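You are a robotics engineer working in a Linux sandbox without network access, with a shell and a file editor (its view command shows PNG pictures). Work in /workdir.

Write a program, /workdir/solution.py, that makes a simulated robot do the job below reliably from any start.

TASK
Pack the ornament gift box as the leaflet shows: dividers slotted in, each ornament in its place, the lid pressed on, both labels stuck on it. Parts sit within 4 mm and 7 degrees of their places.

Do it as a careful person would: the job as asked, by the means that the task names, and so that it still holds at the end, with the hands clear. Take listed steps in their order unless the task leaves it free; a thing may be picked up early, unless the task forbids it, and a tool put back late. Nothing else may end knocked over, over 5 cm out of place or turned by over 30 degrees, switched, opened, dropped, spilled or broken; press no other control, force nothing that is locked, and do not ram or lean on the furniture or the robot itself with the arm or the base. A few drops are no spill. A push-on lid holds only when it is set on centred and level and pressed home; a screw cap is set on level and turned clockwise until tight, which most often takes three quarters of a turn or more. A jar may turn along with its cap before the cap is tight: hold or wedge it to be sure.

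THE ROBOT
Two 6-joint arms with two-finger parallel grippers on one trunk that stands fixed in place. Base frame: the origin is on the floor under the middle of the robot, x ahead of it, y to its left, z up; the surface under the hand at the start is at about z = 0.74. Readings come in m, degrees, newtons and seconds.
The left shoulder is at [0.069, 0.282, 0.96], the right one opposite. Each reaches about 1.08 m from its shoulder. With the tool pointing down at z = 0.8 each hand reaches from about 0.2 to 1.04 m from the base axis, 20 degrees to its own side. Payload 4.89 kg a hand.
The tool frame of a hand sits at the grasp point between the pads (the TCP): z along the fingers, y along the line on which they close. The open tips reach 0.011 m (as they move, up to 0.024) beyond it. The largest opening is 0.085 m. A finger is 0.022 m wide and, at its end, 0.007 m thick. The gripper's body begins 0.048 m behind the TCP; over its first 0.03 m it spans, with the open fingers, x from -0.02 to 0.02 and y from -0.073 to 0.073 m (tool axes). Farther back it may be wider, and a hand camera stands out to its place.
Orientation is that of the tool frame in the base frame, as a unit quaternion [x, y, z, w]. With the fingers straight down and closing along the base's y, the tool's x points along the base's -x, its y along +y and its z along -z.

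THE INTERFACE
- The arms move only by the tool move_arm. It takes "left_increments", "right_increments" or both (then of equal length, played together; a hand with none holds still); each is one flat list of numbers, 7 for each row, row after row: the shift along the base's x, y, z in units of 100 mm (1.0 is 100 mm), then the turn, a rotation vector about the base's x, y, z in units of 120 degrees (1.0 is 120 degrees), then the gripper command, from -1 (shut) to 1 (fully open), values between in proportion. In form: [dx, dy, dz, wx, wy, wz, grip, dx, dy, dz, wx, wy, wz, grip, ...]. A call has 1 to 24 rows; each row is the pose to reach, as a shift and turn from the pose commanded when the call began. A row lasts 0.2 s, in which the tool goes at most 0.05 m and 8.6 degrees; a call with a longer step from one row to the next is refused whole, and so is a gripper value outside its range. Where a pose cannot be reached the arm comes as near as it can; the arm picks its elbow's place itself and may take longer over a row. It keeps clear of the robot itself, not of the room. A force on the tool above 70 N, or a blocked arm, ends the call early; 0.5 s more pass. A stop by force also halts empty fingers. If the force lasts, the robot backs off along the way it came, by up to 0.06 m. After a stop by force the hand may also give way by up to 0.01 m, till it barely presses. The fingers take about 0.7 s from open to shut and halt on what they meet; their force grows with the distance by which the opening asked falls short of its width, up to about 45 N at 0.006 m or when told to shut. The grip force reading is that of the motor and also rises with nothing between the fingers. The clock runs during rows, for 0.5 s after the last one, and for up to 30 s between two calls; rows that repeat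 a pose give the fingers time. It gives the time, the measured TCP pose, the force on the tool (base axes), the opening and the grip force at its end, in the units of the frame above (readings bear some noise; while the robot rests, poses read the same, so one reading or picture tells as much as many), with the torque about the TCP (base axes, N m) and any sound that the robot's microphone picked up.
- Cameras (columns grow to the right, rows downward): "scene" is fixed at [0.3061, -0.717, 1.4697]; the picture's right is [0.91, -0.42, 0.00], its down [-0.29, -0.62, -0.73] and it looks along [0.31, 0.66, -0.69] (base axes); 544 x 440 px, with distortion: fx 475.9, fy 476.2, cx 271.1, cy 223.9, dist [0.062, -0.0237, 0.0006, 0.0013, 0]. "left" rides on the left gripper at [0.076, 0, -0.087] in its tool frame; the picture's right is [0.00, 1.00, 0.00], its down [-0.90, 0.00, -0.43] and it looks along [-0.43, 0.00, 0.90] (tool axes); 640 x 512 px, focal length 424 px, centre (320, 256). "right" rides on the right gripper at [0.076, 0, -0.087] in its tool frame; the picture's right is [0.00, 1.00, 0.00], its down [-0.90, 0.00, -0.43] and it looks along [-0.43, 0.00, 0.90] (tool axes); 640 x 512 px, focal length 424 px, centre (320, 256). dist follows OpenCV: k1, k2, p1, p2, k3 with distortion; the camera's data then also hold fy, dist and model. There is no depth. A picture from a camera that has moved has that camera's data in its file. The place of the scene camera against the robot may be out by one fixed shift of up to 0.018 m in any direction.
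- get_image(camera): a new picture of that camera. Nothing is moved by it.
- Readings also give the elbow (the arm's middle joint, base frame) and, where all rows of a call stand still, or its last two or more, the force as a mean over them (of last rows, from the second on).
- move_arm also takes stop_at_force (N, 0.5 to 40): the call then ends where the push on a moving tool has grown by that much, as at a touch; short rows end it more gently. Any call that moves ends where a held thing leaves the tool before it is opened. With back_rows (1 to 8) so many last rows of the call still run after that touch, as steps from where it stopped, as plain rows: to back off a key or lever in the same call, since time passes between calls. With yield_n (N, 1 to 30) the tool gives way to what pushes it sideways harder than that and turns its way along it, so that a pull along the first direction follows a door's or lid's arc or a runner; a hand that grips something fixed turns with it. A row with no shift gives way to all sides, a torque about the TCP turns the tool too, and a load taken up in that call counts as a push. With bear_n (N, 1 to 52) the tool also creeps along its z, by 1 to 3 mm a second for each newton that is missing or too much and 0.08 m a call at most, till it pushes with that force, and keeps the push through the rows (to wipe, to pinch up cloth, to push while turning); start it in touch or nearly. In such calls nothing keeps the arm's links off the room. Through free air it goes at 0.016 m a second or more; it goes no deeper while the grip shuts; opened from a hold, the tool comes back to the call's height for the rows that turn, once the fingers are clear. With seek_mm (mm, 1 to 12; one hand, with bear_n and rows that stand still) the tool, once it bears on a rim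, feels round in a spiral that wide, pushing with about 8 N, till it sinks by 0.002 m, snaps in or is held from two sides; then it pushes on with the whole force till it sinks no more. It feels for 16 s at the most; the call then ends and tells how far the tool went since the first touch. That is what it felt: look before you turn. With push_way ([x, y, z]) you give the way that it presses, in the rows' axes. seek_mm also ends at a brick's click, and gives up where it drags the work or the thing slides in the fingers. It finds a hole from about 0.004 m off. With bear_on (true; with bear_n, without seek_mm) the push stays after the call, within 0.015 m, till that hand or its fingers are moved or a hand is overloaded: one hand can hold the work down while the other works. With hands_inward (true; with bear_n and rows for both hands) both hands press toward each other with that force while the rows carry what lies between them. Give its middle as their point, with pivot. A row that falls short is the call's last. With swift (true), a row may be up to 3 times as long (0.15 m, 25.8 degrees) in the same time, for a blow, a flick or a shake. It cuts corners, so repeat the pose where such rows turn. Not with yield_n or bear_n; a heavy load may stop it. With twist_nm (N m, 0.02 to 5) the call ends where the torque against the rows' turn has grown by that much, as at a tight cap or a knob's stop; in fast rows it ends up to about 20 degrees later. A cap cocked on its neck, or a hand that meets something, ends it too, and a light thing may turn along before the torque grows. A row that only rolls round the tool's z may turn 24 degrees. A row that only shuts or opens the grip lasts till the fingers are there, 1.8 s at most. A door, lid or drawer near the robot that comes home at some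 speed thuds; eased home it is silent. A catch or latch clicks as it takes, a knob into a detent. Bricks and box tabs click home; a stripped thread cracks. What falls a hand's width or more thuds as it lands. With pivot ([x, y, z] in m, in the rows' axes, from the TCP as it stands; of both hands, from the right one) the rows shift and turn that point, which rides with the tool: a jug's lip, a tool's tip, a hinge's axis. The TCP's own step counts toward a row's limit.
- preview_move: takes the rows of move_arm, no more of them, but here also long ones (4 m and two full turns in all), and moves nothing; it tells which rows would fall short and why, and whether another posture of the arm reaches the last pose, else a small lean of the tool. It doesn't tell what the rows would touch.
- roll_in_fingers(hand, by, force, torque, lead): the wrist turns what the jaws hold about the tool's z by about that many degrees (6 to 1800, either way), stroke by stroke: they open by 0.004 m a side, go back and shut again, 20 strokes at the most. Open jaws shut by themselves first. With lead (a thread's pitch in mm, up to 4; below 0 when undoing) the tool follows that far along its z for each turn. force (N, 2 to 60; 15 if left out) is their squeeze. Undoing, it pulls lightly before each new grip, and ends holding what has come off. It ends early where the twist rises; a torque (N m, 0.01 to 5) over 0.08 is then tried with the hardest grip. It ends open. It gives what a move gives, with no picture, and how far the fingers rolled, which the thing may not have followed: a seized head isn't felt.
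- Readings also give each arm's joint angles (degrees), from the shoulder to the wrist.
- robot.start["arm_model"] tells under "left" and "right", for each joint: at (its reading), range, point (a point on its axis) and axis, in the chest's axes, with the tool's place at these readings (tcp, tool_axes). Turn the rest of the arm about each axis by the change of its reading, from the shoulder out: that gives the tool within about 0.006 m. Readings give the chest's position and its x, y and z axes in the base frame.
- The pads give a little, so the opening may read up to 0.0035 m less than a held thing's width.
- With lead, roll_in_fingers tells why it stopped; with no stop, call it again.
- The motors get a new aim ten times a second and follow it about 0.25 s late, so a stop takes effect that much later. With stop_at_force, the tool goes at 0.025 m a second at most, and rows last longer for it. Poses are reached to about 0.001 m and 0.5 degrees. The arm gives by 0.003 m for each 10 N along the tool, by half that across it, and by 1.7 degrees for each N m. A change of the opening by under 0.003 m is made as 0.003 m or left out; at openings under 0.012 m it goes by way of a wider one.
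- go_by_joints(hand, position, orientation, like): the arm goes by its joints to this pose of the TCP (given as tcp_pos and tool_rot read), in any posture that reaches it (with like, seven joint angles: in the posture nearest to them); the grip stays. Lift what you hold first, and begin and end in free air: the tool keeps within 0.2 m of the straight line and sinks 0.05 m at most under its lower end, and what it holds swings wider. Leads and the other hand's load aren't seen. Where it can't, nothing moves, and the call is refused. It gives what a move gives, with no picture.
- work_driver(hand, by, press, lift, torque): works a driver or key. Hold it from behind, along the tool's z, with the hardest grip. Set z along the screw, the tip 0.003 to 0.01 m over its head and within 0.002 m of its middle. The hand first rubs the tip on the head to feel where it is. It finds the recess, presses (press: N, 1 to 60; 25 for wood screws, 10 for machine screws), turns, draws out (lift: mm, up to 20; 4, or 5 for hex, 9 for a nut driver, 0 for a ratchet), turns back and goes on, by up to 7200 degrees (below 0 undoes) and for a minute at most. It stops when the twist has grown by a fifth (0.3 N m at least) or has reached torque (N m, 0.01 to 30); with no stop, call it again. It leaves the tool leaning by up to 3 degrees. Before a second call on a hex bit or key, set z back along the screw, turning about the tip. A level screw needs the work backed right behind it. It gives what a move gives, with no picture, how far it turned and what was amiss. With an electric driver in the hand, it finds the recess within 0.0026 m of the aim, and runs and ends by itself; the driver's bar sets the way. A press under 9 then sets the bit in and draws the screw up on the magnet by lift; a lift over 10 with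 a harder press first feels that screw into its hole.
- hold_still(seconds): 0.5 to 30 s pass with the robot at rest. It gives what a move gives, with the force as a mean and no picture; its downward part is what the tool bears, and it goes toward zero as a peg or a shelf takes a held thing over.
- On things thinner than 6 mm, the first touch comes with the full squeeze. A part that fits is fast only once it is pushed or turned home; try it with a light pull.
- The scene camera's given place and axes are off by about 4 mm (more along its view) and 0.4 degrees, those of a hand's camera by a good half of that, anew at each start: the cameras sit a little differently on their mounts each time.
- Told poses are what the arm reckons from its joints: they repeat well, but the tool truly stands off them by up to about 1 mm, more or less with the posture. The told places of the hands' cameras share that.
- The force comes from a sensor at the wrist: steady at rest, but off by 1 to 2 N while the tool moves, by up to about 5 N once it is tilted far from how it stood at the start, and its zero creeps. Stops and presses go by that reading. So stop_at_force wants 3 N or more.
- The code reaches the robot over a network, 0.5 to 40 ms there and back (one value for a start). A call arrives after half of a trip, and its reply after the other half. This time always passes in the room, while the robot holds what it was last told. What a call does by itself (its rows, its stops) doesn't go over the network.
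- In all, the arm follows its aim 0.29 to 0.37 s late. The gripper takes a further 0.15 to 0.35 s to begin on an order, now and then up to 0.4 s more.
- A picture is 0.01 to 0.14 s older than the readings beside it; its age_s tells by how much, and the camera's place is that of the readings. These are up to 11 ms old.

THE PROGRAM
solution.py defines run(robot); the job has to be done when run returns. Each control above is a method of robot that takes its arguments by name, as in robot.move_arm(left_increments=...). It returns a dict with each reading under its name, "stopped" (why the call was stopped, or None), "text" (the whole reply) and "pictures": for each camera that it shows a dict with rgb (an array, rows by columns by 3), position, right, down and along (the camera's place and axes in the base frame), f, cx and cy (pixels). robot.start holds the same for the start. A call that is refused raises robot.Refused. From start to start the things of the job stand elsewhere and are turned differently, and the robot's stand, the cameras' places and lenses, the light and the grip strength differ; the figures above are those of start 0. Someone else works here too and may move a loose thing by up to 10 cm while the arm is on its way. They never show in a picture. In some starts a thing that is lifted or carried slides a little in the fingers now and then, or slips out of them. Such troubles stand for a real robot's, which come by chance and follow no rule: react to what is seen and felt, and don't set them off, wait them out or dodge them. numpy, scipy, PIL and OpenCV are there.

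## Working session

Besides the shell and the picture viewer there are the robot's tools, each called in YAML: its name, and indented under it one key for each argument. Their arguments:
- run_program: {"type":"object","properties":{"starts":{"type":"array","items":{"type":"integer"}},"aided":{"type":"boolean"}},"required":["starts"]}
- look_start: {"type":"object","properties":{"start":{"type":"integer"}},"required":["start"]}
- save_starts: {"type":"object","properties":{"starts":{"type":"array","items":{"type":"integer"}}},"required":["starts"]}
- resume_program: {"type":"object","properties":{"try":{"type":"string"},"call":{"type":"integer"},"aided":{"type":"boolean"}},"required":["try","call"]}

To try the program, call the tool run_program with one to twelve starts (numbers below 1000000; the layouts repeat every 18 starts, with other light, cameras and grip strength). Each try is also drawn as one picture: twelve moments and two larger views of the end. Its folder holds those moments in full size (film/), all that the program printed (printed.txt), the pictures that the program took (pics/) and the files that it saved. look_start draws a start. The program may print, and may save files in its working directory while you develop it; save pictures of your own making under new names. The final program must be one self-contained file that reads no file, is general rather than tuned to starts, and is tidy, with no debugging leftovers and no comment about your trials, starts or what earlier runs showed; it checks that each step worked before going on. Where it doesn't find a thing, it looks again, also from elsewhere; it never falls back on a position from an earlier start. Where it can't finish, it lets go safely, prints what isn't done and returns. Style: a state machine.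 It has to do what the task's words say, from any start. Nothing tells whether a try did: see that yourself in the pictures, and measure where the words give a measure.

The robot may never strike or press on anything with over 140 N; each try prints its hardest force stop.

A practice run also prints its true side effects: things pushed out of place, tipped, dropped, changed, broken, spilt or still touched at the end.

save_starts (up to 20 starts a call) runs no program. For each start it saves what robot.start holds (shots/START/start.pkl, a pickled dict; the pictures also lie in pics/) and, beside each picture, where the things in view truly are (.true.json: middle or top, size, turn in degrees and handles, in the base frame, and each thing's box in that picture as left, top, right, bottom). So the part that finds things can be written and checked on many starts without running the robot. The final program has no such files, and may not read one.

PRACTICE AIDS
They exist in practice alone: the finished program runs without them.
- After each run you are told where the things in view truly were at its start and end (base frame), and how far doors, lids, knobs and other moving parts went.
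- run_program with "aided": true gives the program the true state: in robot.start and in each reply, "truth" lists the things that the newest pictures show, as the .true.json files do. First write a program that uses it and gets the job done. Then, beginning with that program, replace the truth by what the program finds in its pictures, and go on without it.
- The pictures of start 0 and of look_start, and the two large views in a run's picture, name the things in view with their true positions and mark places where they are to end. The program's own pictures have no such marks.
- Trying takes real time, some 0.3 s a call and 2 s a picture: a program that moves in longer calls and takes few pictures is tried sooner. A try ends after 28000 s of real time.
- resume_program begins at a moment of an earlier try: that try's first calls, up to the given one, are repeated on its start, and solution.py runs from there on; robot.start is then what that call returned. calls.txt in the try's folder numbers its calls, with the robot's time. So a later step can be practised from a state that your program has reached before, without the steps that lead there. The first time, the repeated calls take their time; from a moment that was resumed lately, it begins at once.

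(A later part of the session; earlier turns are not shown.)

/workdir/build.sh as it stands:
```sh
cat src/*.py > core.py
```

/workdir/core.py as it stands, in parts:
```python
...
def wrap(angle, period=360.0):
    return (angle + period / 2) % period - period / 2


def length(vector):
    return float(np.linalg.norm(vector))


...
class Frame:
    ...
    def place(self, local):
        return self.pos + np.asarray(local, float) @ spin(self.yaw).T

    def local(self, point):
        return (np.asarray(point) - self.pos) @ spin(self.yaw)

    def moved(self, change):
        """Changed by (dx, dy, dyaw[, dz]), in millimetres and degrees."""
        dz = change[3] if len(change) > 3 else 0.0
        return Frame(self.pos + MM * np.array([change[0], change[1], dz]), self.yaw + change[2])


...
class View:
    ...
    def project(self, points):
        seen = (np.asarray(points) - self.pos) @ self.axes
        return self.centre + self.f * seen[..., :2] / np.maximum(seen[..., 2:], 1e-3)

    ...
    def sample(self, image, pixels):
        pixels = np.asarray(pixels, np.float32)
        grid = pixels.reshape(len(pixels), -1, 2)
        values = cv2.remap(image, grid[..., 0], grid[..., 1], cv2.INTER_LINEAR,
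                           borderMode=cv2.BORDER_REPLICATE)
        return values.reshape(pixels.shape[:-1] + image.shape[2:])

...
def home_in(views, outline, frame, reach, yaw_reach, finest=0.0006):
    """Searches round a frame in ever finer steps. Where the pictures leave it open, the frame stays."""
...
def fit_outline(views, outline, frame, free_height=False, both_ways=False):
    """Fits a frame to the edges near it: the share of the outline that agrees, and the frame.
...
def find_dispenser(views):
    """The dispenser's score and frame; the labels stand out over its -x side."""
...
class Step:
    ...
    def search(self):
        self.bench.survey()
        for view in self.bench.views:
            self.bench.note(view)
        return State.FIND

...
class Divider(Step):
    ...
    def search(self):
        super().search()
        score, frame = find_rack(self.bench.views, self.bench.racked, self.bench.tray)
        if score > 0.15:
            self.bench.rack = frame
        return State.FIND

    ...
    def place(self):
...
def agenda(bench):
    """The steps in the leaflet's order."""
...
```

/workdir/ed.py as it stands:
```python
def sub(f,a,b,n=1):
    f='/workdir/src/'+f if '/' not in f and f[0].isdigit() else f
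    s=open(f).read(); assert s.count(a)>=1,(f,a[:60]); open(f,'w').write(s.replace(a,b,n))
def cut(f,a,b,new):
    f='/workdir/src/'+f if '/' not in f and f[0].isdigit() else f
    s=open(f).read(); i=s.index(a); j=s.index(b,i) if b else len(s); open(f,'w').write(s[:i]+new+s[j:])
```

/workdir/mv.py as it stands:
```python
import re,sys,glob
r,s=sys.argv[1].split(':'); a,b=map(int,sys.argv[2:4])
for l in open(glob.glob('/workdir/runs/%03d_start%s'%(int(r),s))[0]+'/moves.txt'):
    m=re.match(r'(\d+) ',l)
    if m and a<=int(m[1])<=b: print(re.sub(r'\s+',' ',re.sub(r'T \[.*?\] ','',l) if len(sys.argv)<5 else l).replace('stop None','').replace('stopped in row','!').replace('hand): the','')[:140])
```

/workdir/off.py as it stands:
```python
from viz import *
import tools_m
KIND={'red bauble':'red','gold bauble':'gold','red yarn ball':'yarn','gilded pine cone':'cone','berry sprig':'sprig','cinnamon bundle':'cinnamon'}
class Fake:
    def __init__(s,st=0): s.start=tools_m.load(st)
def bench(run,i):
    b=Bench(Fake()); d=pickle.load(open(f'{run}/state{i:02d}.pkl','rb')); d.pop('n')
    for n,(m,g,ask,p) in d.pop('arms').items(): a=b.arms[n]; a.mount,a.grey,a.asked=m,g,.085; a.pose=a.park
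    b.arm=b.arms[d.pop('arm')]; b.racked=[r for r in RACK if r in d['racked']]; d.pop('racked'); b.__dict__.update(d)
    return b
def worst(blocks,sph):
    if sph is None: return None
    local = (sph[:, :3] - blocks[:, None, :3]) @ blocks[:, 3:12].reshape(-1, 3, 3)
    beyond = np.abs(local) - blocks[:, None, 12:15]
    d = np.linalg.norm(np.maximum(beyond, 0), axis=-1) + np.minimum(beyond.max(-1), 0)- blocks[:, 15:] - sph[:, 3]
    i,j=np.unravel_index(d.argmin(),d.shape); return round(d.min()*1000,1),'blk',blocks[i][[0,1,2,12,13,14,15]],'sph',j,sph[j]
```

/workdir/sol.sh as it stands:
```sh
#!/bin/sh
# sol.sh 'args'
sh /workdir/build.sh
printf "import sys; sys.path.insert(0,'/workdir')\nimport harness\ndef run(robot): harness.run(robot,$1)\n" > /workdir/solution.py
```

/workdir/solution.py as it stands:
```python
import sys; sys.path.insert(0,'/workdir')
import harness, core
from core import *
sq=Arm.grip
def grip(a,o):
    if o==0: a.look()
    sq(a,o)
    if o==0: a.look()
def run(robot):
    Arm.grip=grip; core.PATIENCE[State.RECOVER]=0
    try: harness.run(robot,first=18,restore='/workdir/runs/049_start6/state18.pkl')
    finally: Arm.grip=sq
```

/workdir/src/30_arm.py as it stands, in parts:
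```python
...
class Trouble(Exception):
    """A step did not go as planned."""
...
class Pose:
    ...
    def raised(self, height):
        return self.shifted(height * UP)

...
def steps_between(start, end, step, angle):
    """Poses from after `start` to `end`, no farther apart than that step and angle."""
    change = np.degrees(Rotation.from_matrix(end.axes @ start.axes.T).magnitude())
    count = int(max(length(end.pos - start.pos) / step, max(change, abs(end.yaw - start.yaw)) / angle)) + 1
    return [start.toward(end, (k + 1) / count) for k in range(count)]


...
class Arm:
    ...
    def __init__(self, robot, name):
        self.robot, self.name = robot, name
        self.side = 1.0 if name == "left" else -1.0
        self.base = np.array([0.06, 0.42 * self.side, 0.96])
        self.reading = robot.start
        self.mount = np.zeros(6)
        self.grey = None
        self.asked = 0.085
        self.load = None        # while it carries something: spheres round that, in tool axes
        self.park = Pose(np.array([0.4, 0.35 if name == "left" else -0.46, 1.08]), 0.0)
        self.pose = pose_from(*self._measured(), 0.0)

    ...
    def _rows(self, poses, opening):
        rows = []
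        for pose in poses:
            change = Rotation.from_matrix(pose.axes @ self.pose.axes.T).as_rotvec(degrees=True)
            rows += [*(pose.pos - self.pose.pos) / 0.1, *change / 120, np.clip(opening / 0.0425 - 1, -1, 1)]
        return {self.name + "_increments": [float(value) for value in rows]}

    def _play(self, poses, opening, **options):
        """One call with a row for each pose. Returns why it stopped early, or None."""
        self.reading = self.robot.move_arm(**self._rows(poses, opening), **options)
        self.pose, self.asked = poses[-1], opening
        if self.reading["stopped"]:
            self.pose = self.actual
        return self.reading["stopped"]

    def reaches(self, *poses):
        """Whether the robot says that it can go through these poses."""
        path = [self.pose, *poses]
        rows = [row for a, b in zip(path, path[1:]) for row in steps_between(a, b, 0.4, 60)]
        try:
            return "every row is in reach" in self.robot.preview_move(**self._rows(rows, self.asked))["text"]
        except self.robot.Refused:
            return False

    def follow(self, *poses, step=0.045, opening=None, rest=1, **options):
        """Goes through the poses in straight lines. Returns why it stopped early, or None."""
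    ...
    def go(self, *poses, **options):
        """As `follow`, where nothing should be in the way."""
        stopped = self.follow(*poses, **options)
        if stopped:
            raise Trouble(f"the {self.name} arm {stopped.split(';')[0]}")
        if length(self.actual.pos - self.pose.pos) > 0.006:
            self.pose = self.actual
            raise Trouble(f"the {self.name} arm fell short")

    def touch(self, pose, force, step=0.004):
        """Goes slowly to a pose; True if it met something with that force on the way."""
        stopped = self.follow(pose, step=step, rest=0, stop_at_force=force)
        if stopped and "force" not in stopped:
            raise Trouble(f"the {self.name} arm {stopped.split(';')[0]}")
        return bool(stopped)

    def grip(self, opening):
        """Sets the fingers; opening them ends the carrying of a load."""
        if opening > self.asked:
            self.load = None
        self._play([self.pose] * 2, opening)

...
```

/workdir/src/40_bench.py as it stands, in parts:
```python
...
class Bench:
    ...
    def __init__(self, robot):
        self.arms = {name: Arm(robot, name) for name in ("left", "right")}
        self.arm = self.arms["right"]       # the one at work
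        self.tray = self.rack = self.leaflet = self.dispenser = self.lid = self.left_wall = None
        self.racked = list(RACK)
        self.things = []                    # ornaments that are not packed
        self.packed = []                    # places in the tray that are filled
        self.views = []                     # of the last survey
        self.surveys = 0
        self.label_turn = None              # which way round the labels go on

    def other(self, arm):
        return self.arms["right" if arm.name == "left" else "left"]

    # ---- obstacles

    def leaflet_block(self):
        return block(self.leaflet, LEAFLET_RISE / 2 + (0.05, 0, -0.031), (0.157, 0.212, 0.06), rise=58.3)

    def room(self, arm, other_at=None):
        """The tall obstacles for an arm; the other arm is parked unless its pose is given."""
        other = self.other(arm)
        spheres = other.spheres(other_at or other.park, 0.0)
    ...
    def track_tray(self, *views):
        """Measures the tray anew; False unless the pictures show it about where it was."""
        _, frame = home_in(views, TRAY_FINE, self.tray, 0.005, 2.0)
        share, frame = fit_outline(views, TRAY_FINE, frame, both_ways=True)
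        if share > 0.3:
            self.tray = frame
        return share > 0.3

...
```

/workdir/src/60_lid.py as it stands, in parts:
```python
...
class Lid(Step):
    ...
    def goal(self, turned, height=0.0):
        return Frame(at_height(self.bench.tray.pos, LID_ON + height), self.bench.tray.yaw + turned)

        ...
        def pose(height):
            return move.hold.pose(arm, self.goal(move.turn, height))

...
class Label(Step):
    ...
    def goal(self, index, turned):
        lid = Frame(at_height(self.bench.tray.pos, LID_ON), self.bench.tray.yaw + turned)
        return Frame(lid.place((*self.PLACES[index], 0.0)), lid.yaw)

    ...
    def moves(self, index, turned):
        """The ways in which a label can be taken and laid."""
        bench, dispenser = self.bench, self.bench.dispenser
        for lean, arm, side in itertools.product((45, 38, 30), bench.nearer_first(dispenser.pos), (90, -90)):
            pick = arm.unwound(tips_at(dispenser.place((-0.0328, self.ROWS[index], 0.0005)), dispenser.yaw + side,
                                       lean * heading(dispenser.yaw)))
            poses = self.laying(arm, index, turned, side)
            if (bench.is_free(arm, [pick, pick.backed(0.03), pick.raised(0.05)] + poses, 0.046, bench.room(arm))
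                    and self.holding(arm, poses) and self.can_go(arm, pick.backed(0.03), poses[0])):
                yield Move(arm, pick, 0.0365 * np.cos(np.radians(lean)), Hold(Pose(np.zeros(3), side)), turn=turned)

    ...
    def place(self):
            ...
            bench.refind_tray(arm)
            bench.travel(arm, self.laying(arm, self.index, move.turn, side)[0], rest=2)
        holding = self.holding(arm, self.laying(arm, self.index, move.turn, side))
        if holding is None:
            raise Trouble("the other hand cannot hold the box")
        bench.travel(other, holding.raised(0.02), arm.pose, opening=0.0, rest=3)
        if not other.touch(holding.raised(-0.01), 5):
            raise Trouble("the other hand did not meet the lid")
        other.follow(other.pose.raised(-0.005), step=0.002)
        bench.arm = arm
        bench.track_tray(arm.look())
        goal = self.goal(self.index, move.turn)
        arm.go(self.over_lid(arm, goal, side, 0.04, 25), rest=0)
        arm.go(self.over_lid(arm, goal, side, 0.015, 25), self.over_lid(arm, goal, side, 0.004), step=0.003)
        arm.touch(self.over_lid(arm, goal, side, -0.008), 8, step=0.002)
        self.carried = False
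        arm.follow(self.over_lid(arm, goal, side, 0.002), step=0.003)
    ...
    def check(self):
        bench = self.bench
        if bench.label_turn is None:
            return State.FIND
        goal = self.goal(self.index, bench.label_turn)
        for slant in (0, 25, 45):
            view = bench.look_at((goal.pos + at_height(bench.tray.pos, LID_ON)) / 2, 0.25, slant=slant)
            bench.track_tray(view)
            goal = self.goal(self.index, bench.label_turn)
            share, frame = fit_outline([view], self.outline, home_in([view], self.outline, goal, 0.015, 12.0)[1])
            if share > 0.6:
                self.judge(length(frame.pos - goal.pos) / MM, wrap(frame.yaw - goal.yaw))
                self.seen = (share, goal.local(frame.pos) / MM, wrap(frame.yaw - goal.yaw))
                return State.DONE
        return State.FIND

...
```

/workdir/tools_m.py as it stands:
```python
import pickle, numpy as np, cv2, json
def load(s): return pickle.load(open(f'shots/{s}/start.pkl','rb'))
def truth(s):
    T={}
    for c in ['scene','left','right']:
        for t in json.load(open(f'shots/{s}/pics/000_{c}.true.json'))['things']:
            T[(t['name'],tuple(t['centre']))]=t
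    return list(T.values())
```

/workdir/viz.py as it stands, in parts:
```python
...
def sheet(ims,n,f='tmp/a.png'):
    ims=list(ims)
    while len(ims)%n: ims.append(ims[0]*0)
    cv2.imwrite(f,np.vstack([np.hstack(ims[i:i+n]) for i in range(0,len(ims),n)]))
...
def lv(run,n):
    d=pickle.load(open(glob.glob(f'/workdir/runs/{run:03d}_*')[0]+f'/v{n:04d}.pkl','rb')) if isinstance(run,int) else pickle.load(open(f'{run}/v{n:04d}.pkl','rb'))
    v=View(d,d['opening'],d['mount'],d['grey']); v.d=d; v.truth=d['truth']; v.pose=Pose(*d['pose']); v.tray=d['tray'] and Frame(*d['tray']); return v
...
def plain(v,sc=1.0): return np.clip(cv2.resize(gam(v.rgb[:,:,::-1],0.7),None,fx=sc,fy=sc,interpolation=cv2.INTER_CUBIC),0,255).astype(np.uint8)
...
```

```bash
cd /workdir && python3 lg.py 050 | cut -c1-500;  python3 mv.py 050:6 632 676 | cut -c1-110; python3 - <<'E'
from viz import *
import os
R='runs/050_start6'
ns=[int(f[1:5]) for f in sorted(os.listdir(R)) if f.startswith('v0')]; print(ns)
sheet([plain(lv(R,n),0.6) for n in ns[2:5]+ns[-4:-1]],3)
E
```

```text
===== 050_start6

#18 caution label  @632: pk @646 left lean 38 yaw 116 open 29 w 0.4; check>find @679; **it is neither on the dispenser nor in its place;Not done: the caution label (it is neither on the dispenser nor in its place);calls 683 pics 11 t 1327.1;
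633 r t1230 [ 662.6 -253.3 911.9] F [ 1. 0.4 -0.7] w 85.3 rows 5  
635 r t1234 [ 399.7 -459.9 1079.7] F [ 2. 0.7 -0.2] w 85.3 rows 14  
639 l t1241 [ 619.4 -315.7 823.5] F [ 0.5 -0.3 1.6] w 28.8 rows 22  
641 l t1243 [ 636.1 -307.5 799.9] F [ 0. -1. 1.4] w 28.8 rows 8 stop 5 
643 l t1245 [ 637. -307. 802.6] F [ 1.5 -0.2 5.1] w 0.4 rows 2  
645 l t1248 [ 636.1 -307.2 849.9] F [ 0.5 -0.5 0.7] w 0.4 rows 12  
647 l t1253 [603.6 -70.8 880.2] F [ 0.6 -0.2 -0.9] w 0.4 rows 22  
648 l t1256 [590.8 19.6 868.9] F [-0.2 -0.6 -0.5] w 0.4 rows 11  
650 r t1262 [ 716.6 -125.6 827.1] F [ 1.4 -0.1 0.1] w 0.0 rows 18  
651 r t1264 [ 717.2 -125.6 808.3] F [ 1. -0.9 2. ] w 0.0 rows 8 stop 5 ! 8 (right  force on the tool changed 
652 r t1266 [ 717.4 -125.8 807. ] F [ 0.1 -0.7 10.6] w 0.0 rows 4  
654 l t1267 [589.8 19.9 849. ] F [ 0.8 0.2 -0.7] w 0.4 rows 1  
655 l t1271 [579.6 21.6 815.6] F [-1.1 1.2 2.8] w 0.4 rows 15  
656 l t1273 [579.9 21.4 810.3] F [ 0.3 -0.4 0.9] w 0.4 rows 7 stop 8 ! 7 (left  force on the tool changed 
657 l t1275 [579.9 21.4 813.3] F [ 0.7 -0.5 0.1] w 0.4 rows 2  
658 l t1277 [579.8 21.4 813.4] F [ 0.7 -0.1 0.2] w 7.9 rows 2  
659 l t1278 [579.8 21.4 813.5] F [0.8 0. 0.2] w 14.0 rows 2  
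660 l t1280 [579.6 21.3 812.5] F [ 0.8 -0.4 0. ] w 20.2 rows 2  
661 l t1281 [579.5 21.3 812.6] F [ 0.7 -0.4 0.5] w 28.1 rows 2  
662 l t1283 [579.4 21.4 812.6] F [ 0.6 -0.2 0.1] w 36.0 rows 2  
663 l t1284 [579.9 21. 812.8] F [ 0.6 -0.1 -0.1] w 46.1 rows 2  
664 l t1286 [579.4 21. 833. ] F [ 0.4 -0.8 -0.4] w 46.1 rows 8  
665 l t1288 [571.9 22.3 822.6] F [ 0.6 -0.3 0.5] w 27.4 rows 5  
666 l t1291 [571.2 22.2 809.6] F [ 0. -0.2 2.5] w 27.4 rows 11 stop 10 ! 11 (left  force on the tool changed 
667 l t1293 [571.6 23.2 821.6] F [ 0.5 -0.8 0.1] w 27.4 rows 5  
668 l t1295 [571.6 23.2 821.7] F [ 0.3 -0.4 0.1] w 0.0 rows 5  
669 l t1298 [571.6 23.1 809.8] F [ 0.9 -0.5 0.9] w 0.0 rows 11 stop 10 ! 11 (left  force on the tool changed 
670 l t1300 [571.8 23. 822. ] F [ 0.6 -0.4 -0.7] w 0.0 rows 5  
671 l t1301 [571.9 22.8 879.8] F [ 0.1 -0.3 -0.5] w 0.0 rows 3  
672 r t1304 [ 718.2 -126. 842. ] F [ 1.4 -0.4 -1.2] w 0.0 rows 10  
673 r t1307 [ 401.4 -460.4 1085.1] F [ 1.3 0.5 -0.5] w 0.0 rows 15  
674 l t1310 [597. -30.9 926.8] F [ 0.1 0.3 -1. ] w 85.3 rows 7  
676 l t1313 [607.2 21.1 924.4] F [ 0.3 -0.7 -0.2] w 85.3 rows 7  
[634, 640, 642, 644, 646, 649, 653, 675, 677, 679, 682]
```

View /workdir/tmp/a.png

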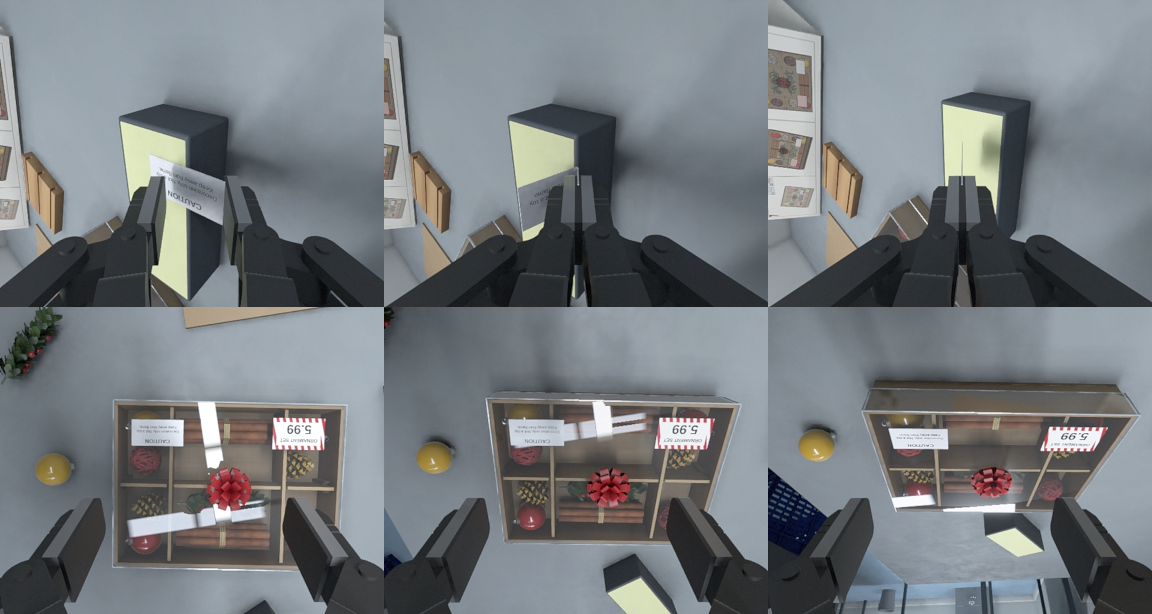

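```bash
cd /workdir; grep -rhoE "stopped in row.{0,330}" runs/0[0-3]*/printed.txt | sed -E 's/[0-9.]+/N/g' | sort | uniq -c | sort -rn | head -6 | cut -c1-420; python3 - <<'E'
from off import *
b=bench('runs/049_start6',17)
v=lv('runs/049_start6',549); D=fit_outline([v],DISPENSER,find_dispenser([v])[1])[1]; D.yaw=b.dispenser.yaw+wrap(D.yaw-b.dispenser.yaw,180)
xs=np.arange(-60,30,.2)*MM; ys=np.arange(-60,60,.2)*MM
g=np.dstack([*np.meshgrid(xs,ys,indexing='ij'),np.zeros((len(xs),len(ys)))])
im=v.sample(v.rgb,v.project(D.place(g))).clip(0,255).astype(np.uint8)[:,:,::-1].copy()
for x in range(-60,30,10): im[int((x+60)*5),::4]=(255,0,0)
for y in range(-60,60,10): im[::4,int((y+60)*5)]=(255,0,0)
cv2.imwrite('tmp/a.png',cv2.resize(im,None,fx=1.5,fy=1.5))
E
```

```text
      5 stopped in row N (right hand): the force on the tool changed by as much as was asked; the commanded pose now lies on the row's line, as far along as the tool got 
      3 stopped in row N (right hand): the force on the tool changed by as much as was asked; the commanded pose now lies on the row's line, as far along as the tool got
      3 stopped in row N (left hand): the arm was blocked (forearm on something outside); the commanded pose is now the measured one
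      2 stopped in row N (right hand): the held thing left the tool; the commanded pose is now the measured one
      2 stopped in row N (left hand): the held thing left the tool; the commanded pose is now the measured one lift N tilt N N held [N N] moved [N N N] N N
      2 stopped in row N (left hand): the held thing left the tool; the commanded pose is now the measured one lift N tilt N N held [-N -N] moved [N N N] N N
```

View /workdir/tmp/a.png

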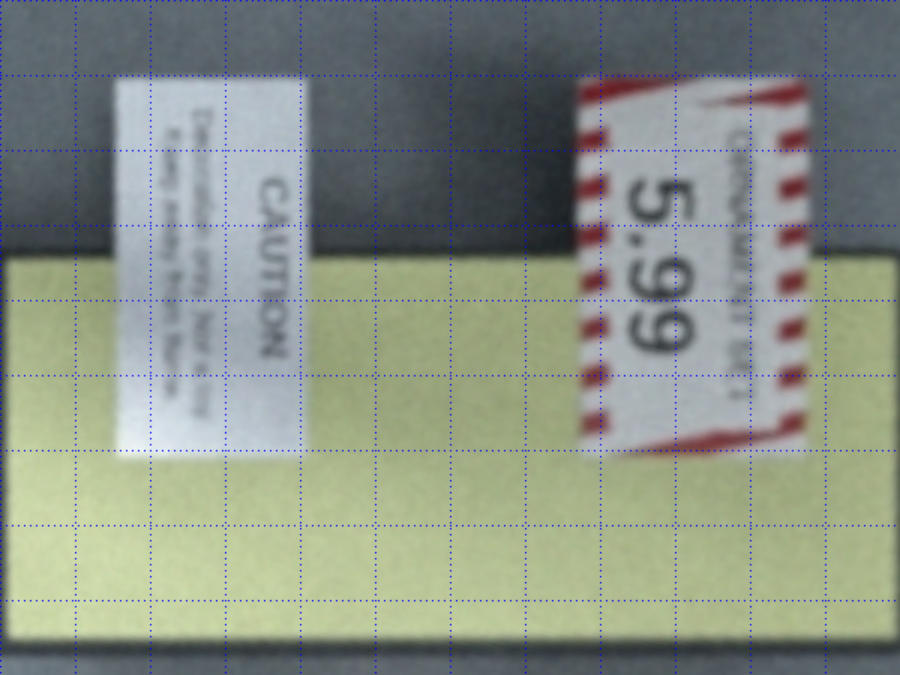

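```bash
cd /workdir && python3 - <<'E'
from ed import *
cut('30_arm.py','''        self.reading = self.robot.move_arm(''','''    def reaches(''','''        self.reading = self.partner.reading = self.robot.move_arm(**self._rows(poses, opening), **options)
        start, stopped = self.pose, self.reading["stopped"]
        self.pose, self.asked = poses[-1], opening
        if stopped:
            self.partner.pose, self.pose = self.partner.actual, self.actual
        if stopped and "on the row's line" in stopped:
            self.pose = min(steps_between(start, poses[-1], 0.0002, 5), key=self.distance)
        return stopped

    def distance(self, pose):
        return length(pose.pos - self.reading[self.name + "_tcp_pos"])

''')
cut('30_arm.py','''        stopped = self.follow(*poses, **options)
        if stopped:
            raise''','''    def touch(''','''        stopped = self.follow(*poses, **options)
        if not stopped and self.distance(self.pose) > 0.002:
            stopped = self.follow(self.pose)
        if not stopped and self.distance(self.pose) > 0.002:
            self.pose = self.actual
            stopped = self.follow(poses[-1], step=0.01)
        if stopped:
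            raise Trouble(f"the {self.name} arm {stopped.split(';')[0]}")
        if self.distance(self.pose) > 0.004:
            self.pose = self.actual
            raise Trouble(f"the {self.name} arm fell short")

''')
sub('30_arm.py','''    def grip(self''','''    def bear_down(self, force):
        """Presses down with that force until this hand is next moved."""
        self._play([self.pose] * 5, self.asked, bear_n=force, bear_on=True, push_way=[0.0, 0.0, -1.0])

    def grip(self''')
sub('30_arm.py','''        self.mount = np.zeros(6)
''','''        self.partner = None
        self.mount = np.zeros(6)
''')
sub('40_bench.py','''        self.arm = self.arms["right"]       # the one at work
''','''        self.arm = self.arms["right"]       # the one at work
        self.arm.partner, self.arms["left"].partner = self.arms["left"], self.arm
''')
cut('40_bench.py','    def other(self, arm)','    # ---- obstacles','')
import re,glob
for f in glob.glob('src/*.py'):
    s=open(f).read(); s=re.sub(r'(?:self\.bench|bench|self)\.other\(([\w.]+)\)',r'\1.partner',s); open(f,'w').write(s)
sub('60_lid.py','other.follow(other.pose.raised(-0.005), step=0.002)','other.bear_down(12)')
sub('60_lid.py','0.0365 * np.cos','0.046 * np.cos')
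sub('60_lid.py','''            share, frame = fit_outline([view], self.outline, home_in([view], self.outline, goal, 0.015, 12.0)[1])
            if share > 0.6:''','''            share, frame = home_in([view], self.outline, goal, 0.015, 12.0)
            if share > 0.35:''')
E
grep -n "other(" src/*; sh sol.sh "first=17,restore='/workdir/runs/049_start6/state17.pkl'"; python3 - <<'E'
from off import *
b=bench('runs/050_start6',18); S=agenda(b)
for R,ns in (('049',(547,586,588,590)),('050',(675,677,679))):
  for n in ns:
    v=lv('runs/%s_start6'%R,n); ok=b.track_tray(v); o=''
    for i in (0,1):
        st=S[17+i]; g=st.goal(i,b.label_turn); sh,f=home_in([v],st.outline,g,.015,12); o+=' | %.2f %s %.1f'%(sh,g.local(f.pos)[:2]*1000,f.yaw-g.yaw)
    print(n,ok,o)
E
```

```text
547 True  | 0.29 [2.189 7.125] 10.1 | 0.34 [-4.112  4.382] -17.5
586 True  | 0.66 [ 0.386 -2.234] 0.0 | 0.31 [-3.357 -5.045] 5.2
588 True  | 0.72 [ 0.373 -0.781] 0.0 | 0.29 [ 5.786 -4.064] 10.5
590 True  | 0.81 [ 1.107 -1.499] 0.0 | 0.21 [5.473 8.801] 22.3
675 True  | 0.83 [ 0.614 -2.194] 0.0 | 0.82 [ 1.744 -0.309] 0.0
677 False  | 0.83 [ 1.015 -2.362] 0.0 | 0.68 [1.682 0.053] 1.7
679 True  | 0.82 [ 1.104 -1.501] 0.0 | 0.82 [1.642 0.283] 0.0
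```

resume_program:
  try: "049_start6"
  call: 547
  aided: true

```text
start 6: the program ran to its end; ended at 1257 s after 85 calls; force stops 0; side effects: none; picture: runs/051_start6/film.png
truly, at the start (base frame, m): large kraft tray middle [0.63, -0.041, 0.762], turned -10.0 degrees; long divider middle [0.838, -0.016, 0.764], turned -90.0 degrees; short divider middle [0.872, -0.016, 0.764], turned -90.0 degrees; short divider middle [0.906, -0.016, 0.764], turned -90.0 degrees; red bauble middle [0.571, 0.378, 0.76], turned 68.0 degrees; red bauble middle [0.657, 0.098, 0.76], turned 83.0 degrees; gold bauble middle [0.706, 0.23, 0.764], turned -105.0 degrees; gold bauble middle [0.502, 0.184, 0.76], turned -94.0 degrees; red yarn ball middle [0.761, 0.09, 0.756], turned -51.0 degrees; red yarn ball middle [0.559, 0.272, 0.756], turned -1.0 degrees; gilded pine cone middle [0.773, 0.32, 0.759], turned 180.0 degrees; gilded pine cone middle [0.773, 0.2, 0.759], turned 0.0 degrees; berry sprig middle [0.858, 0.456, 0.754], turned -62.0 degrees; cinnamon bundle middle [0.842, 0.33, 0.756], turned -92.0 degrees; berry sprig middle [0.828, 0.198, 0.758], turned 0.0 degrees; cinnamon bundle middle [0.993, 0.295, 0.752], turned 132.0 degrees
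truly, at the end (base frame, m): large kraft tray middle [0.629, -0.041, 0.762], turned -10.0 degrees; long divider middle [0.629, -0.041, 0.762], turned 170.0 degrees; short divider middle [0.573, -0.031, 0.762], turned -100.0 degrees; short divider middle [0.685, -0.05, 0.762], turned -100.0 degrees; red bauble middle [0.723, -0.002, 0.763], turned -113.0 degrees; red bauble middle [0.533, -0.086, 0.763], turned 67.0 degrees; gold bauble middle [0.451, 0.002, 0.756], turned -9.0 degrees; gold bauble middle [0.554, 0.032, 0.763], turned -86.0 degrees; red yarn ball middle [0.548, -0.003, 0.76], turned -39.0 degrees; red yarn ball middle [0.704, -0.117, 0.76], turned -5.0 degrees; gilded pine cone middle [0.71, -0.032, 0.76], turned 79.0 degrees; gilded pine cone middle [0.543, -0.053, 0.76], turned -99.0 degrees; berry sprig middle [0.444, 0.137, 0.755], turned 134.0 degrees; cinnamon bundle middle [0.618, -0.098, 0.756], turned -10.0 degrees; berry sprig middle [0.625, -0.064, 0.758], turned -100.0 degrees; cinnamon bundle middle [0.638, 0.015, 0.756], turned 171.0 degrees
The box is packed.
calls 632 pics 12 t 1257.4
```

```bash
cd /workdir && python3 - <<'E'
from ed import *
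sub('60_lid.py','if share > 0.35:\n                self.judge','if share > 0.55:\n                self.judge')
E
sh sol.sh ""; python3 lg.py 051 | cut -c1-500;  python3 mv.py 051:6 558 588 | grep " l " | cut -c1-110
```

```text
===== 051_start6

#17 price label  @547: pk @556 right lean 45 yaw 117 open 33 w 0.4; place>check @585 TRAY[-1.9 -1.6 -0.6]; ok @588 seen 0.66 [-0.6 -1.2 0 ] 0.0;
#18 caution label  @588: pk @600 left lean 38 yaw 116 open 36 w 0.4; ok @631 seen 0.82 [-0.8 -0.1 0 ] 0.0;The box is packed.;calls 632 pics 12 t 1257.4;
560 l t1116 [542.2 45.1 826.4] F [ 0.6 -1. 2. ] w 0.0 rows 22  
561 l t1118 [541.8 45.5 826.9] F [ 0.5 -1.3 1.8] w 0.0 rows 3  
562 l t1120 [542. 45.4 808. ] F [ 0.4 -1.5 3.2] w 0.0 rows 8 stop 5 ! 8 (left  force on the tool changed 
563 l t1122 [542. 45.6 806.7] F [-0.4 -0.9 11.3] w 0.0 rows 5  
583 l t1157 [541.8 44.8 832.6] F [ 0.4 -1.6 1.3] w 0.0 rows 9  
584 l t1158 [541.8 44.8 832.6] F [ 0.5 -1.2 1.5] w 0.0 rows 2  
585 l t1159 [541.6 44.6 836.7] F [ 0.4 -1.3 1.5] w 0.0 rows 2  
586 l t1164 [ 399.2 350.1 1080.7] F [ 0.3 -0.5 -0.5] w 0.0 rows 22  
```

run_program:
  starts: [0,1,2,4,5,8]
  aided: true

```text
start 0: the program ran to its end; ended at 264 s after 141 calls; force stops 0; side effects: none; picture: runs/052_start0/film.png
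truly, at the start (base frame, m): large kraft tray middle [0.674, -0.017, 0.762], turned -93.0 degrees; long divider middle [0.795, -0.017, 0.764], turned -89.0 degrees; short divider middle [0.829, -0.016, 0.764], turned -89.0 degrees; short divider middle [0.863, -0.015, 0.764], turned -89.0 degrees; red bauble middle [0.613, 0.172, 0.764], turned 70.0 degrees; red bauble middle [0.479, 0.311, 0.76], turned 46.0 degrees; gold bauble middle [0.717, 0.26, 0.764], turned -2.0 degrees; gold bauble middle [0.827, 0.187, 0.764], turned -169.0 degrees; red yarn ball middle [0.83, 0.093, 0.756], turned 101.0 degrees; red yarn ball middle [0.407, 0.286, 0.756], turned -175.0 degrees; gilded pine cone middle [0.731, 0.325, 0.759], turned -180.0 degrees; gilded pine cone middle [0.732, 0.205, 0.759], turned 0.0 degrees; berry sprig middle [0.717, 0.413, 0.757], turned 57.0 degrees; cinnamon bundle middle [0.845, 0.329, 0.756], turned -90.0 degrees; berry sprig middle [0.509, 0.053, 0.754], turned 179.0 degrees; cinnamon bundle middle [1.006, 0.342, 0.752], turned -86.0 degrees
truly, at the end (base frame, m): large kraft tray middle [0.674, -0.014, 0.762], turned -93.0 degrees; long divider middle [0.675, -0.009, 0.766], turned -102.0 degrees; short divider middle [0.829, -0.016, 0.764], turned -89.0 degrees; short divider middle [0.863, -0.015, 0.764], turned -89.0 degrees; red bauble middle [0.613, 0.172, 0.764], turned 70.0 degrees; red bauble middle [0.479, 0.311, 0.76], turned 46.0 degrees; gold bauble middle [0.717, 0.26, 0.764], turned -2.0 degrees; gold bauble middle [0.827, 0.187, 0.764], turned -169.0 degrees; red yarn ball middle [0.83, 0.093, 0.756], turned 101.0 degrees; red yarn ball middle [0.407, 0.286, 0.756], turned -175.0 degrees; gilded pine cone middle [0.732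, 0.205, 0.759], turned 0.0 degrees; cinnamon bundle middle [0.845, 0.329, 0.756], turned -90.0 degrees; berry sprig middle [0.509, 0.053, 0.754], turned 179.0 degrees; cinnamon bundle middle [1.006, 0.342, 0.752], turned -86.0 degrees; striped price label middle [0.473, -0.164, 0.78], turned 19.0 degrees; plain caution label middle [0.494, -0.224, 0.78], turned 19.0 degrees
the first short divider; the second short divider; the first pine cone; the second pine cone; the first yarn ball; the second yarn ball; the first gold bauble; the second gold bauble; the first red bauble; the second red bauble; the first cinnamon bundle; the second cinnamon bundle; the first berry sprig; the second berry sprig; the lid; the price label; the caution label
calls 141 pics 30 t 264.0

start 1: the program ran to its end; ended at 1058 s after 564 calls; force stops 0; side effects: none; picture: runs/052_start1/film.png
truly, at the start (base frame, m): large kraft tray middle [0.718, -0.04, 0.762], turned -91.0 degrees; long divider middle [0.84, -0.054, 0.764], turned -100.0 degrees; short divider middle [0.874, -0.06, 0.764], turned -100.0 degrees; short divider middle [0.907, -0.066, 0.764], turned -100.0 degrees; red bauble middle [0.585, 0.425, 0.76], turned -40.0 degrees; red bauble middle [0.57, 0.105, 0.76], turned -2.0 degrees; gold bauble middle [0.462, 0.294, 0.76], turned -93.0 degrees; gold bauble middle [0.675, 0.185, 0.764], turned -102.0 degrees; red yarn ball middle [0.593, -0.073, 0.756], turned -86.0 degrees; red yarn ball middle [0.571, 0.207, 0.756], turned 78.0 degrees; gilded pine cone middle [0.773, 0.32, 0.759], turned 180.0 degrees; gilded pine cone middle [0.773, 0.2, 0.759], turned 0.0 degrees; berry sprig middle [0.856, 0.285, 0.758], turned 148.0 degrees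; cinnamon bundle middle [0.903, 0.152, 0.756], turned -95.0 degrees; berry sprig middle [1.008, 0.29, 0.754], turned 35.0 degrees; cinnamon bundle middle [0.813, 0.462, 0.752], turned 32.0 degrees
truly, at the end (base frame, m): large kraft tray middle [0.715, -0.039, 0.762], turned -92.0 degrees; long divider middle [0.715, -0.038, 0.762], turned -92.0 degrees; short divider middle [0.717, 0.019, 0.762], turned 178.0 degrees; short divider middle [0.713, -0.095, 0.762], turned 178.0 degrees; red bauble middle [0.77, -0.125, 0.763], turned 139.0 degrees; red bauble middle [0.66, 0.05, 0.763], turned 6.0 degrees; gold bauble middle [0.652, -0.126, 0.763], turned 6.0 degrees; gold bauble middle [0.778, 0.044, 0.763], turned -161.0 degrees; red yarn ball middle [0.742, 0.043, 0.76], turned -145.0 degrees; red yarn ball middle [0.688, -0.121, 0.76], turned 19.0 degrees; gilded pine cone middle [0.736, -0.122, 0.76], turned -3.0 degrees; gilded pine cone middle [0.694, 0.046, 0.76], turned 179.0 degrees; berry sprig middle [0.693, -0.038, 0.758], turned 178.0 degrees; cinnamon bundle middle [0.652, -0.037, 0.756], turned -93.0 degrees; berry sprig middle [0.737, -0.04, 0.758], turned -2.0 degrees; cinnamon bundle middle [0.78, -0.041, 0.756], turned 88.0 degrees
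The box is packed.
calls 564 pics 111 t 1057.9

start 2: the program ran to its end; ended at 996 s after 530 calls; force stops 0; side effects: none; picture: runs/052_start2/film.png
truly, at the start (base frame, m): large kraft tray middle [0.46, 0.019, 0.762], turned 175.0 degrees; long divider middle [0.673, -0.016, 0.764], turned -73.0 degrees; short divider middle [0.705, -0.006, 0.764], turned -73.0 degrees; short divider middle [0.738, 0.003, 0.764], turned -73.0 degrees; red bauble middle [0.395, 0.298, 0.76], turned -24.0 degrees; red bauble middle [0.645, 0.492, 0.756], turned 125.0 degrees; gold bauble middle [0.338, 0.161, 0.76], turned -31.0 degrees; gold bauble middle [0.508, 0.212, 0.764], turned 23.0 degrees; red yarn ball middle [0.727, 0.388, 0.76], turned 85.0 degrees; red yarn ball middle [0.717, 0.463, 0.756], turned 27.0 degrees; gilded pine cone middle [0.623, 0.37, 0.759], turned 180.0 degrees; gilded pine cone middle [0.623, 0.25, 0.759], turned 0.0 degrees; berry sprig middle [0.812, 0.305, 0.754], turned -7.0 degrees; cinnamon bundle middle [0.437, 0.448, 0.752], turned -158.0 degrees; berry sprig middle [0.678, 0.248, 0.758], turned 0.0 degrees; cinnamon bundle middle [0.741, 0.188, 0.756], turned 81.0 degrees
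truly, at the end (base frame, m): large kraft tray middle [0.459, 0.023, 0.762], turned 175.0 degrees; long divider middle [0.458, 0.023, 0.762], turned 175.0 degrees; short divider middle [0.401, 0.028, 0.762], turned -96.0 degrees; short divider middle [0.515, 0.017, 0.762], turned -95.0 degrees; red bauble middle [0.368, -0.029, 0.763], turned -18.0 degrees; red bauble middle [0.55, 0.073, 0.76], turned 129.0 degrees; gold bauble middle [0.379, 0.089, 0.763], turned -69.0 degrees; gold bauble middle [0.542, -0.045, 0.763], turned -115.0 degrees; red yarn ball middle [0.376, 0.054, 0.76], turned 85.0 degrees; red yarn ball middle [0.538, -0.01, 0.76], turned 26.0 degrees; gilded pine cone middle [0.543, 0.034, 0.76], turned 77.0 degrees; gilded pine cone middle [0.372, 0.006, 0.76], turned -94.0 degrees; berry sprig middle [0.462, 0.045, 0.758], turned 84.0 degrees; cinnamon bundle middle [0.464, 0.085, 0.756], turned 175.0 degrees; berry sprig middle [0.456, 0.001, 0.758], turned -96.0 degrees; cinnamon bundle middle [0.452, -0.042, 0.756], turned 174.0 degrees
Not done: the second red bauble (it seems to be 6 mm and 0 degrees off its place); the price label (it seems to be 6 mm and 0 degrees off its place); the caution label (it seems to be 8 mm and 2 degrees off its place)
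calls 530 pics 111 t 995.8

start 4: the program ran to its end; ended at 1012 s after 555 calls; force stops 0; side effects: none; picture: runs/052_start4/film.png
truly, at the start (base frame, m): large kraft tray middle [0.58, -0.016, 0.762], turned -130.0 degrees; long divider middle [0.894, -0.064, 0.764], turned -90.0 degrees; short divider middle [0.928, -0.064, 0.764], turned -90.0 degrees; short divider middle [0.962, -0.064, 0.764], turned -90.0 degrees; red bauble middle [0.552, 0.286, 0.76], turned 63.0 degrees; red bauble middle [0.726, 0.196, 0.764], turned 8.0 degrees; gold bauble middle [0.784, 0.003, 0.76], turned 159.0 degrees; gold bauble middle [0.81, 0.098, 0.76], turned -7.0 degrees; red yarn ball middle [0.557, 0.189, 0.756], turned -68.0 degrees; red yarn ball middle [0.729, 0.39, 0.76], turned 122.0 degrees; gilded pine cone middle [0.815, 0.37, 0.759], turned 178.0 degrees; gilded pine cone middle [0.811, 0.25, 0.759], turned -2.0 degrees; berry sprig middle [0.638, 0.401, 0.757], turned 46.0 degrees; cinnamon bundle middle [1.117, 0.328, 0.752], turned -97.0 degrees; berry sprig middle [1.03, 0.25, 0.754], turned 27.0 degrees; cinnamon bundle middle [0.913, 0.184, 0.756], turned -153.0 degrees
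truly, at the end (base frame, m): large kraft tray middle [0.564, -0.005, 0.762], turned -133.0 degrees; long divider middle [0.564, -0.005, 0.762], turned -133.0 degrees; short divider middle [0.603, 0.037, 0.762], turned 137.0 degrees; short divider middle [0.525, -0.047, 0.762], turned 137.0 degrees; red bauble middle [0.548, -0.108, 0.763], turned 133.0 degrees; red bauble middle [0.58, 0.096, 0.763], turned -162.0 degrees; gold bauble middle [0.668, 0.019, 0.763], turned 143.0 degrees; gold bauble middle [0.464, -0.027, 0.763], turned 142.0 degrees; red yarn ball middle [0.637, 0.039, 0.76], turned 17.0 degrees; red yarn ball middle [0.489, -0.05, 0.76], turned -8.0 degrees; gilded pine cone middle [0.524, -0.085, 0.76], turned -44.0 degrees; gilded pine cone middle [0.603, 0.07, 0.76], turned 136.0 degrees; berry sprig middle [0.548, 0.008, 0.758], turned 137.0 degrees; cinnamon bundle middle [1.117, 0.328, 0.752], turned -97.0 degrees; berry sprig middle [0.58, -0.021, 0.758], turned -43.0 degrees; cinnamon bundle middle [0.517, 0.036, 0.756], turned -132.0 degrees
Not done: the second red bauble (it seems to be 4 mm and 0 degrees off its place); the second cinnamon bundle (no arm can take it); the price label (it seems to be 5 mm and 0 degrees off its place)
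calls 555 pics 114 t 1012.1

start 5: the program ran to its end; ended at 1332 s after 667 calls; force stops 0; side effects: none; picture: runs/052_start5/film.png
truly, at the start (base frame, m): large kraft tray middle [0.637, -0.036, 0.762], turned 127.0 degrees; long divider middle [0.893, -0.009, 0.764], turned -87.0 degrees; short divider middle [0.927, -0.008, 0.764], turned -87.0 degrees; short divider middle [0.961, -0.006, 0.764], turned -87.0 degrees; red bauble middle [0.562, 0.324, 0.76], turned 161.0 degrees; red bauble middle [0.641, 0.254, 0.76], turned -29.0 degrees; gold bauble middle [0.687, 0.143, 0.764], turned 26.0 degrees; gold bauble middle [0.807, 0.116, 0.76], turned 96.0 degrees; red yarn ball middle [0.701, 0.41, 0.756], turned -96.0 degrees; red yarn ball middle [0.803, 0.25, 0.76], turned -25.0 degrees; gilded pine cone middle [0.824, 0.315, 0.759], turned 179.0 degrees; gilded pine cone middle [0.822, 0.195, 0.759], turned -1.0 degrees; berry sprig middle [1.027, 0.331, 0.754], turned -158.0 degrees; cinnamon bundle middle [0.794, 0.458, 0.752], turned -140.0 degrees; berry sprig middle [0.823, -0.094, 0.754], turned 157.0 degrees; cinnamon bundle middle [0.919, 0.284, 0.756], turned -152.0 degrees
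truly, at the end (base frame, m): large kraft tray middle [0.646, -0.033, 0.762], turned 127.0 degrees; long divider middle [0.646, -0.034, 0.762], turned -53.0 degrees; short divider middle [0.612, 0.012, 0.762], turned 37.0 degrees; short divider middle [0.68, -0.08, 0.762], turned 36.0 degrees; red bauble middle [0.744, -0.068, 0.763], turned -48.0 degrees; red bauble middle [0.546, -0.001, 0.763], turned -79.0 degrees; gold bauble middle [0.64, 0.074, 0.763], turned -34.0 degrees; gold bauble middle [0.651, -0.141, 0.763], turned -12.0 degrees; red yarn ball middle [0.676, -0.114, 0.76], turned -147.0 degrees; red yarn ball middle [0.613, 0.05, 0.76], turned -68.0 degrees; gilded pine cone middle [0.716, -0.084, 0.76], turned 35.0 degrees; gilded pine cone middle [0.574, 0.019, 0.76], turned -142.0 degrees; berry sprig middle [0.663, -0.02, 0.758], turned 37.0 degrees; cinnamon bundle middle [0.696, 0.007, 0.756], turned -53.0 degrees; berry sprig middle [0.628, -0.046, 0.758], turned -144.0 degrees; cinnamon bundle middle [0.595, -0.069, 0.756], turned 126.0 degrees
Not done: the price label (it seems to be 4 mm and 1 degrees off its place)
calls 667 pics 147 t 1332.0

start 8: the program ran to its end; ended at 1021 s after 545 calls; force stops 0; side effects: none; picture: runs/052_start8/film.png
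truly, at the start (base frame, m): large kraft tray middle [0.662, -0.011, 0.762], turned 5.0 degrees; long divider middle [0.829, -0.058, 0.764], turned -79.0 degrees; short divider middle [0.862, -0.052, 0.764], turned -79.0 degrees; short divider middle [0.896, -0.045, 0.764], turned -79.0 degrees; red bauble middle [0.995, 0.304, 0.76], turned -84.0 degrees; red bauble middle [0.746, 0.421, 0.76], turned -143.0 degrees; gold bauble middle [0.46, 0.214, 0.76], turned 66.0 degrees; gold bauble middle [0.592, 0.231, 0.76], turned 51.0 degrees; red yarn ball middle [0.892, 0.118, 0.756], turned -155.0 degrees; red yarn ball middle [0.488, 0.34, 0.756], turned -113.0 degrees; gilded pine cone middle [0.773, 0.32, 0.759], turned 180.0 degrees; gilded pine cone middle [0.773, 0.2, 0.759], turned 0.0 degrees; berry sprig middle [0.828, 0.324, 0.758], turned 0.0 degrees; cinnamon bundle middle [1.004, 0.39, 0.752], turned 144.0 degrees; berry sprig middle [0.573, 0.432, 0.754], turned -12.0 degrees; cinnamon bundle middle [0.917, 0.214, 0.756], turned 178.0 degrees
truly, at the end (base frame, m): large kraft tray middle [0.661, -0.016, 0.762], turned 3.0 degrees; long divider middle [0.66, -0.016, 0.762], turned -177.0 degrees; short divider middle [0.717, -0.012, 0.762], turned -87.0 degrees; short divider middle [0.603, -0.018, 0.762], turned -87.0 degrees; red bauble middle [0.577, -0.077, 0.763], turned 78.0 degrees; red bauble middle [0.742, 0.049, 0.763], turned 89.0 degrees; gold bauble middle [0.573, 0.04, 0.763], turned 97.0 degrees; gold bauble middle [0.751, -0.07, 0.763], turned -99.0 degrees; red yarn ball middle [0.745, -0.035, 0.76], turned -142.0 degrees; red yarn ball middle [0.576, 0.005, 0.76], turned -89.0 degrees; gilded pine cone middle [0.578, -0.044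, 0.76], turned -86.0 degrees; gilded pine cone middle [0.741, 0.015, 0.76], turned 92.0 degrees; berry sprig middle [0.66, 0.005, 0.758], turned 93.0 degrees; cinnamon bundle middle [0.663, -0.08, 0.756], turned -177.0 degrees; berry sprig middle [0.662, -0.038, 0.758], turned -87.0 degrees; cinnamon bundle middle [0.656, 0.047, 0.756], turned -176.0 degrees
The box is packed.
calls 545 pics 109 t 1021.0
```

```bash
cd /workdir; python3 lg.py 052:0 | cut -c1-1200; python3 - <<'E'
# compact: only final TRUE per step & troubles
import re,glob
open('/workdir/sm.py','w').write('''import re,glob,sys
for d in sorted(glob.glob('/workdir/runs/%03d_*'%int(sys.argv[1].split(':')[0])),key=lambda d:int(d.split('start')[1])):
    if ':' in sys.argv[1] and not d.endswith('start'+sys.argv[1].split(':')[1]): continue
    out=[]
    for blk in open(d+'/log.txt').read().split('\\n#'):
        i=blk.lstrip('#').split()[0]; o=[]
        done=[l for l in blk.splitlines() if 'check>done' in l]
        if done:
            m=re.search(r'TRUE \\[([^]]*)\\] tilt (\\d+)',done[0]) or re.search(r'seen \\S+ \\[([^]]*)\\] (\\S+)',done[0]) or re.search(r'err \\[([^]]*)\\]()',done[0].replace('trayerr',''))
            if m: o.append(','.join('%.0f'%float(x) for x in m[1].split()[:2])+(' y%.0f'%float(m[1].split()[2]) if abs(float(m[1].split()[2]))>2.5 else '')+(' t'+m[2] if i in('8','9','10','11') and m[2] and abs(int(m[2])-50)>3 or i in('12','13','14','15') and m[2] not in('0','') else ''))
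        else: o.append('FAIL')
        for k,c in (('A','set_aside>'),('C','correct>'),('S','search>'),('F','>find')):
            n=blk.count(c)-(blk.count('set_aside>find')+blk.count('search>find') if k=='F' else 0)
            if n>(k=='C'): o.append(k+str(n))
        tr=[re.sub(r'^the [\\w ]+: ','',l)[:42] for l in blk.splitlines() if l.startswith('the ')]
        o+=['<%s>'%t+('x%d'%tr.count(t) if tr.count(t)>1 else '') for t in dict.fromkeys(tr)]
        if 'left the tool' in blk: o.append('LEFT%d'%blk.count('left the tool'))
        if 'passed its limit' in blk or 'blocked' in blk: o.append('HIT')
        if 'Traceback' in blk: o.append('CRASH')
        if o: out.append(i+':'+' '.join(o))
    print(d.split('/')[-1],' | '.join(out))
''')
E
python3 sm.py 052
```

```text
===== 052_start0

#0 looking over table  @0: ok @38 cpu 19 [1.8 0.2 2.3 0.1 0 -0 ] [-0.9 -0.1 -8.1 0.1 -0 0 ] ;
#1 long divider  @38: pk @48 right yaw 91 open 18 w 2.9; ! 55 LEFT w 0.0; **the right arm LEFT; check>check @68; check>check @80; check>check @88; check>find @96; find>search @98; **the right arm fell short; check>find @110; find>search @112; **the right arm fell short; check>find @124; find>search @126; **the right arm fell short; check>find @138; find>search @140;Not done: the long divider (the right arm fell short); the first short divider; the second short divider; the first pine cone; the second pine cone; the first yarn ball; the second yarn ball; the first gold bauble; the second gold bauble; the first red bauble; the second red bauble; the first cinnamon bundle; the second cinnamon bundle; the first berry sprig; the second berry sprig; the lid; the price label; the caution label;calls 141 pics 30 t 264.0;
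052_start0 1:FAIL F4 <the right arm stopped in row 4 (right hand> <the right arm fell short>x3 LEFT2
052_start1 4:0,1 C2 | 5:2,1 | 6:-1,-1 | 7:1,-1 | 8:0,-1 | 9:-1,-0 | 10:2,-0 | 11:0,-2 | 12:1,3 | 13:0,3 A1 | 14:0,0 | 15:1,0 A1 | 17:1,2 | 18:1,-0
052_start2 4:2,-0 | 5:1,0 | 6:0,-0 | 7:2,-0 | 8:1,-2 | 9:-2,-1 | 10:-1,1 | 11:-1,-2 t119 | 12:1,2 | 13:0,3 | 14:0,-1 | 15:-1,0 | 17:6,-2 | 18:6,5
052_start4 1:F1 <the right arm stopped in row 6 (right hand> LEFT2 | 3:<it did not go all the way down> <the tray was not where it had been> | 4:-1,-1 | 5:-1,-0 | 6:-1,-1 | 7:1,0 | 8:2,0 | 9:1,-0 | 10:3,-2 | 11:2,-1 | 12:-1,2 | 13:FAIL F5 <no arm can take it>x6 | 14:-1,-0 | 15:-0,0 A1 | 17:5,-1 | 18:1,-1
052_start5 0:F5 | 4:1,1 | 5:2,2 | 6:2,-1 | 7:1,-1 | 8:1,-1 | 9:-2,-1 | 10:0,-1 | 11:-0,0 | 12:2,1 | 13:2,2 A1 | 14:0,0 C2 | 15:1,0 A1 | 16:S1 | 17:-3,-3 | 18:1,-2
052_start8 4:-2,1 C2 | 5:-1,1 | 6:-0,-0 | 7:1,-0 | 8:1,0 | 9:1,-1 | 10:-1,-2 | 11:-0,0 | 12:-2,3 | 13:-0,4 A1 | 14:0,-1 | 15:1,0 | 16:F1 | 17:-1,-2 | 18:-1,-2
```

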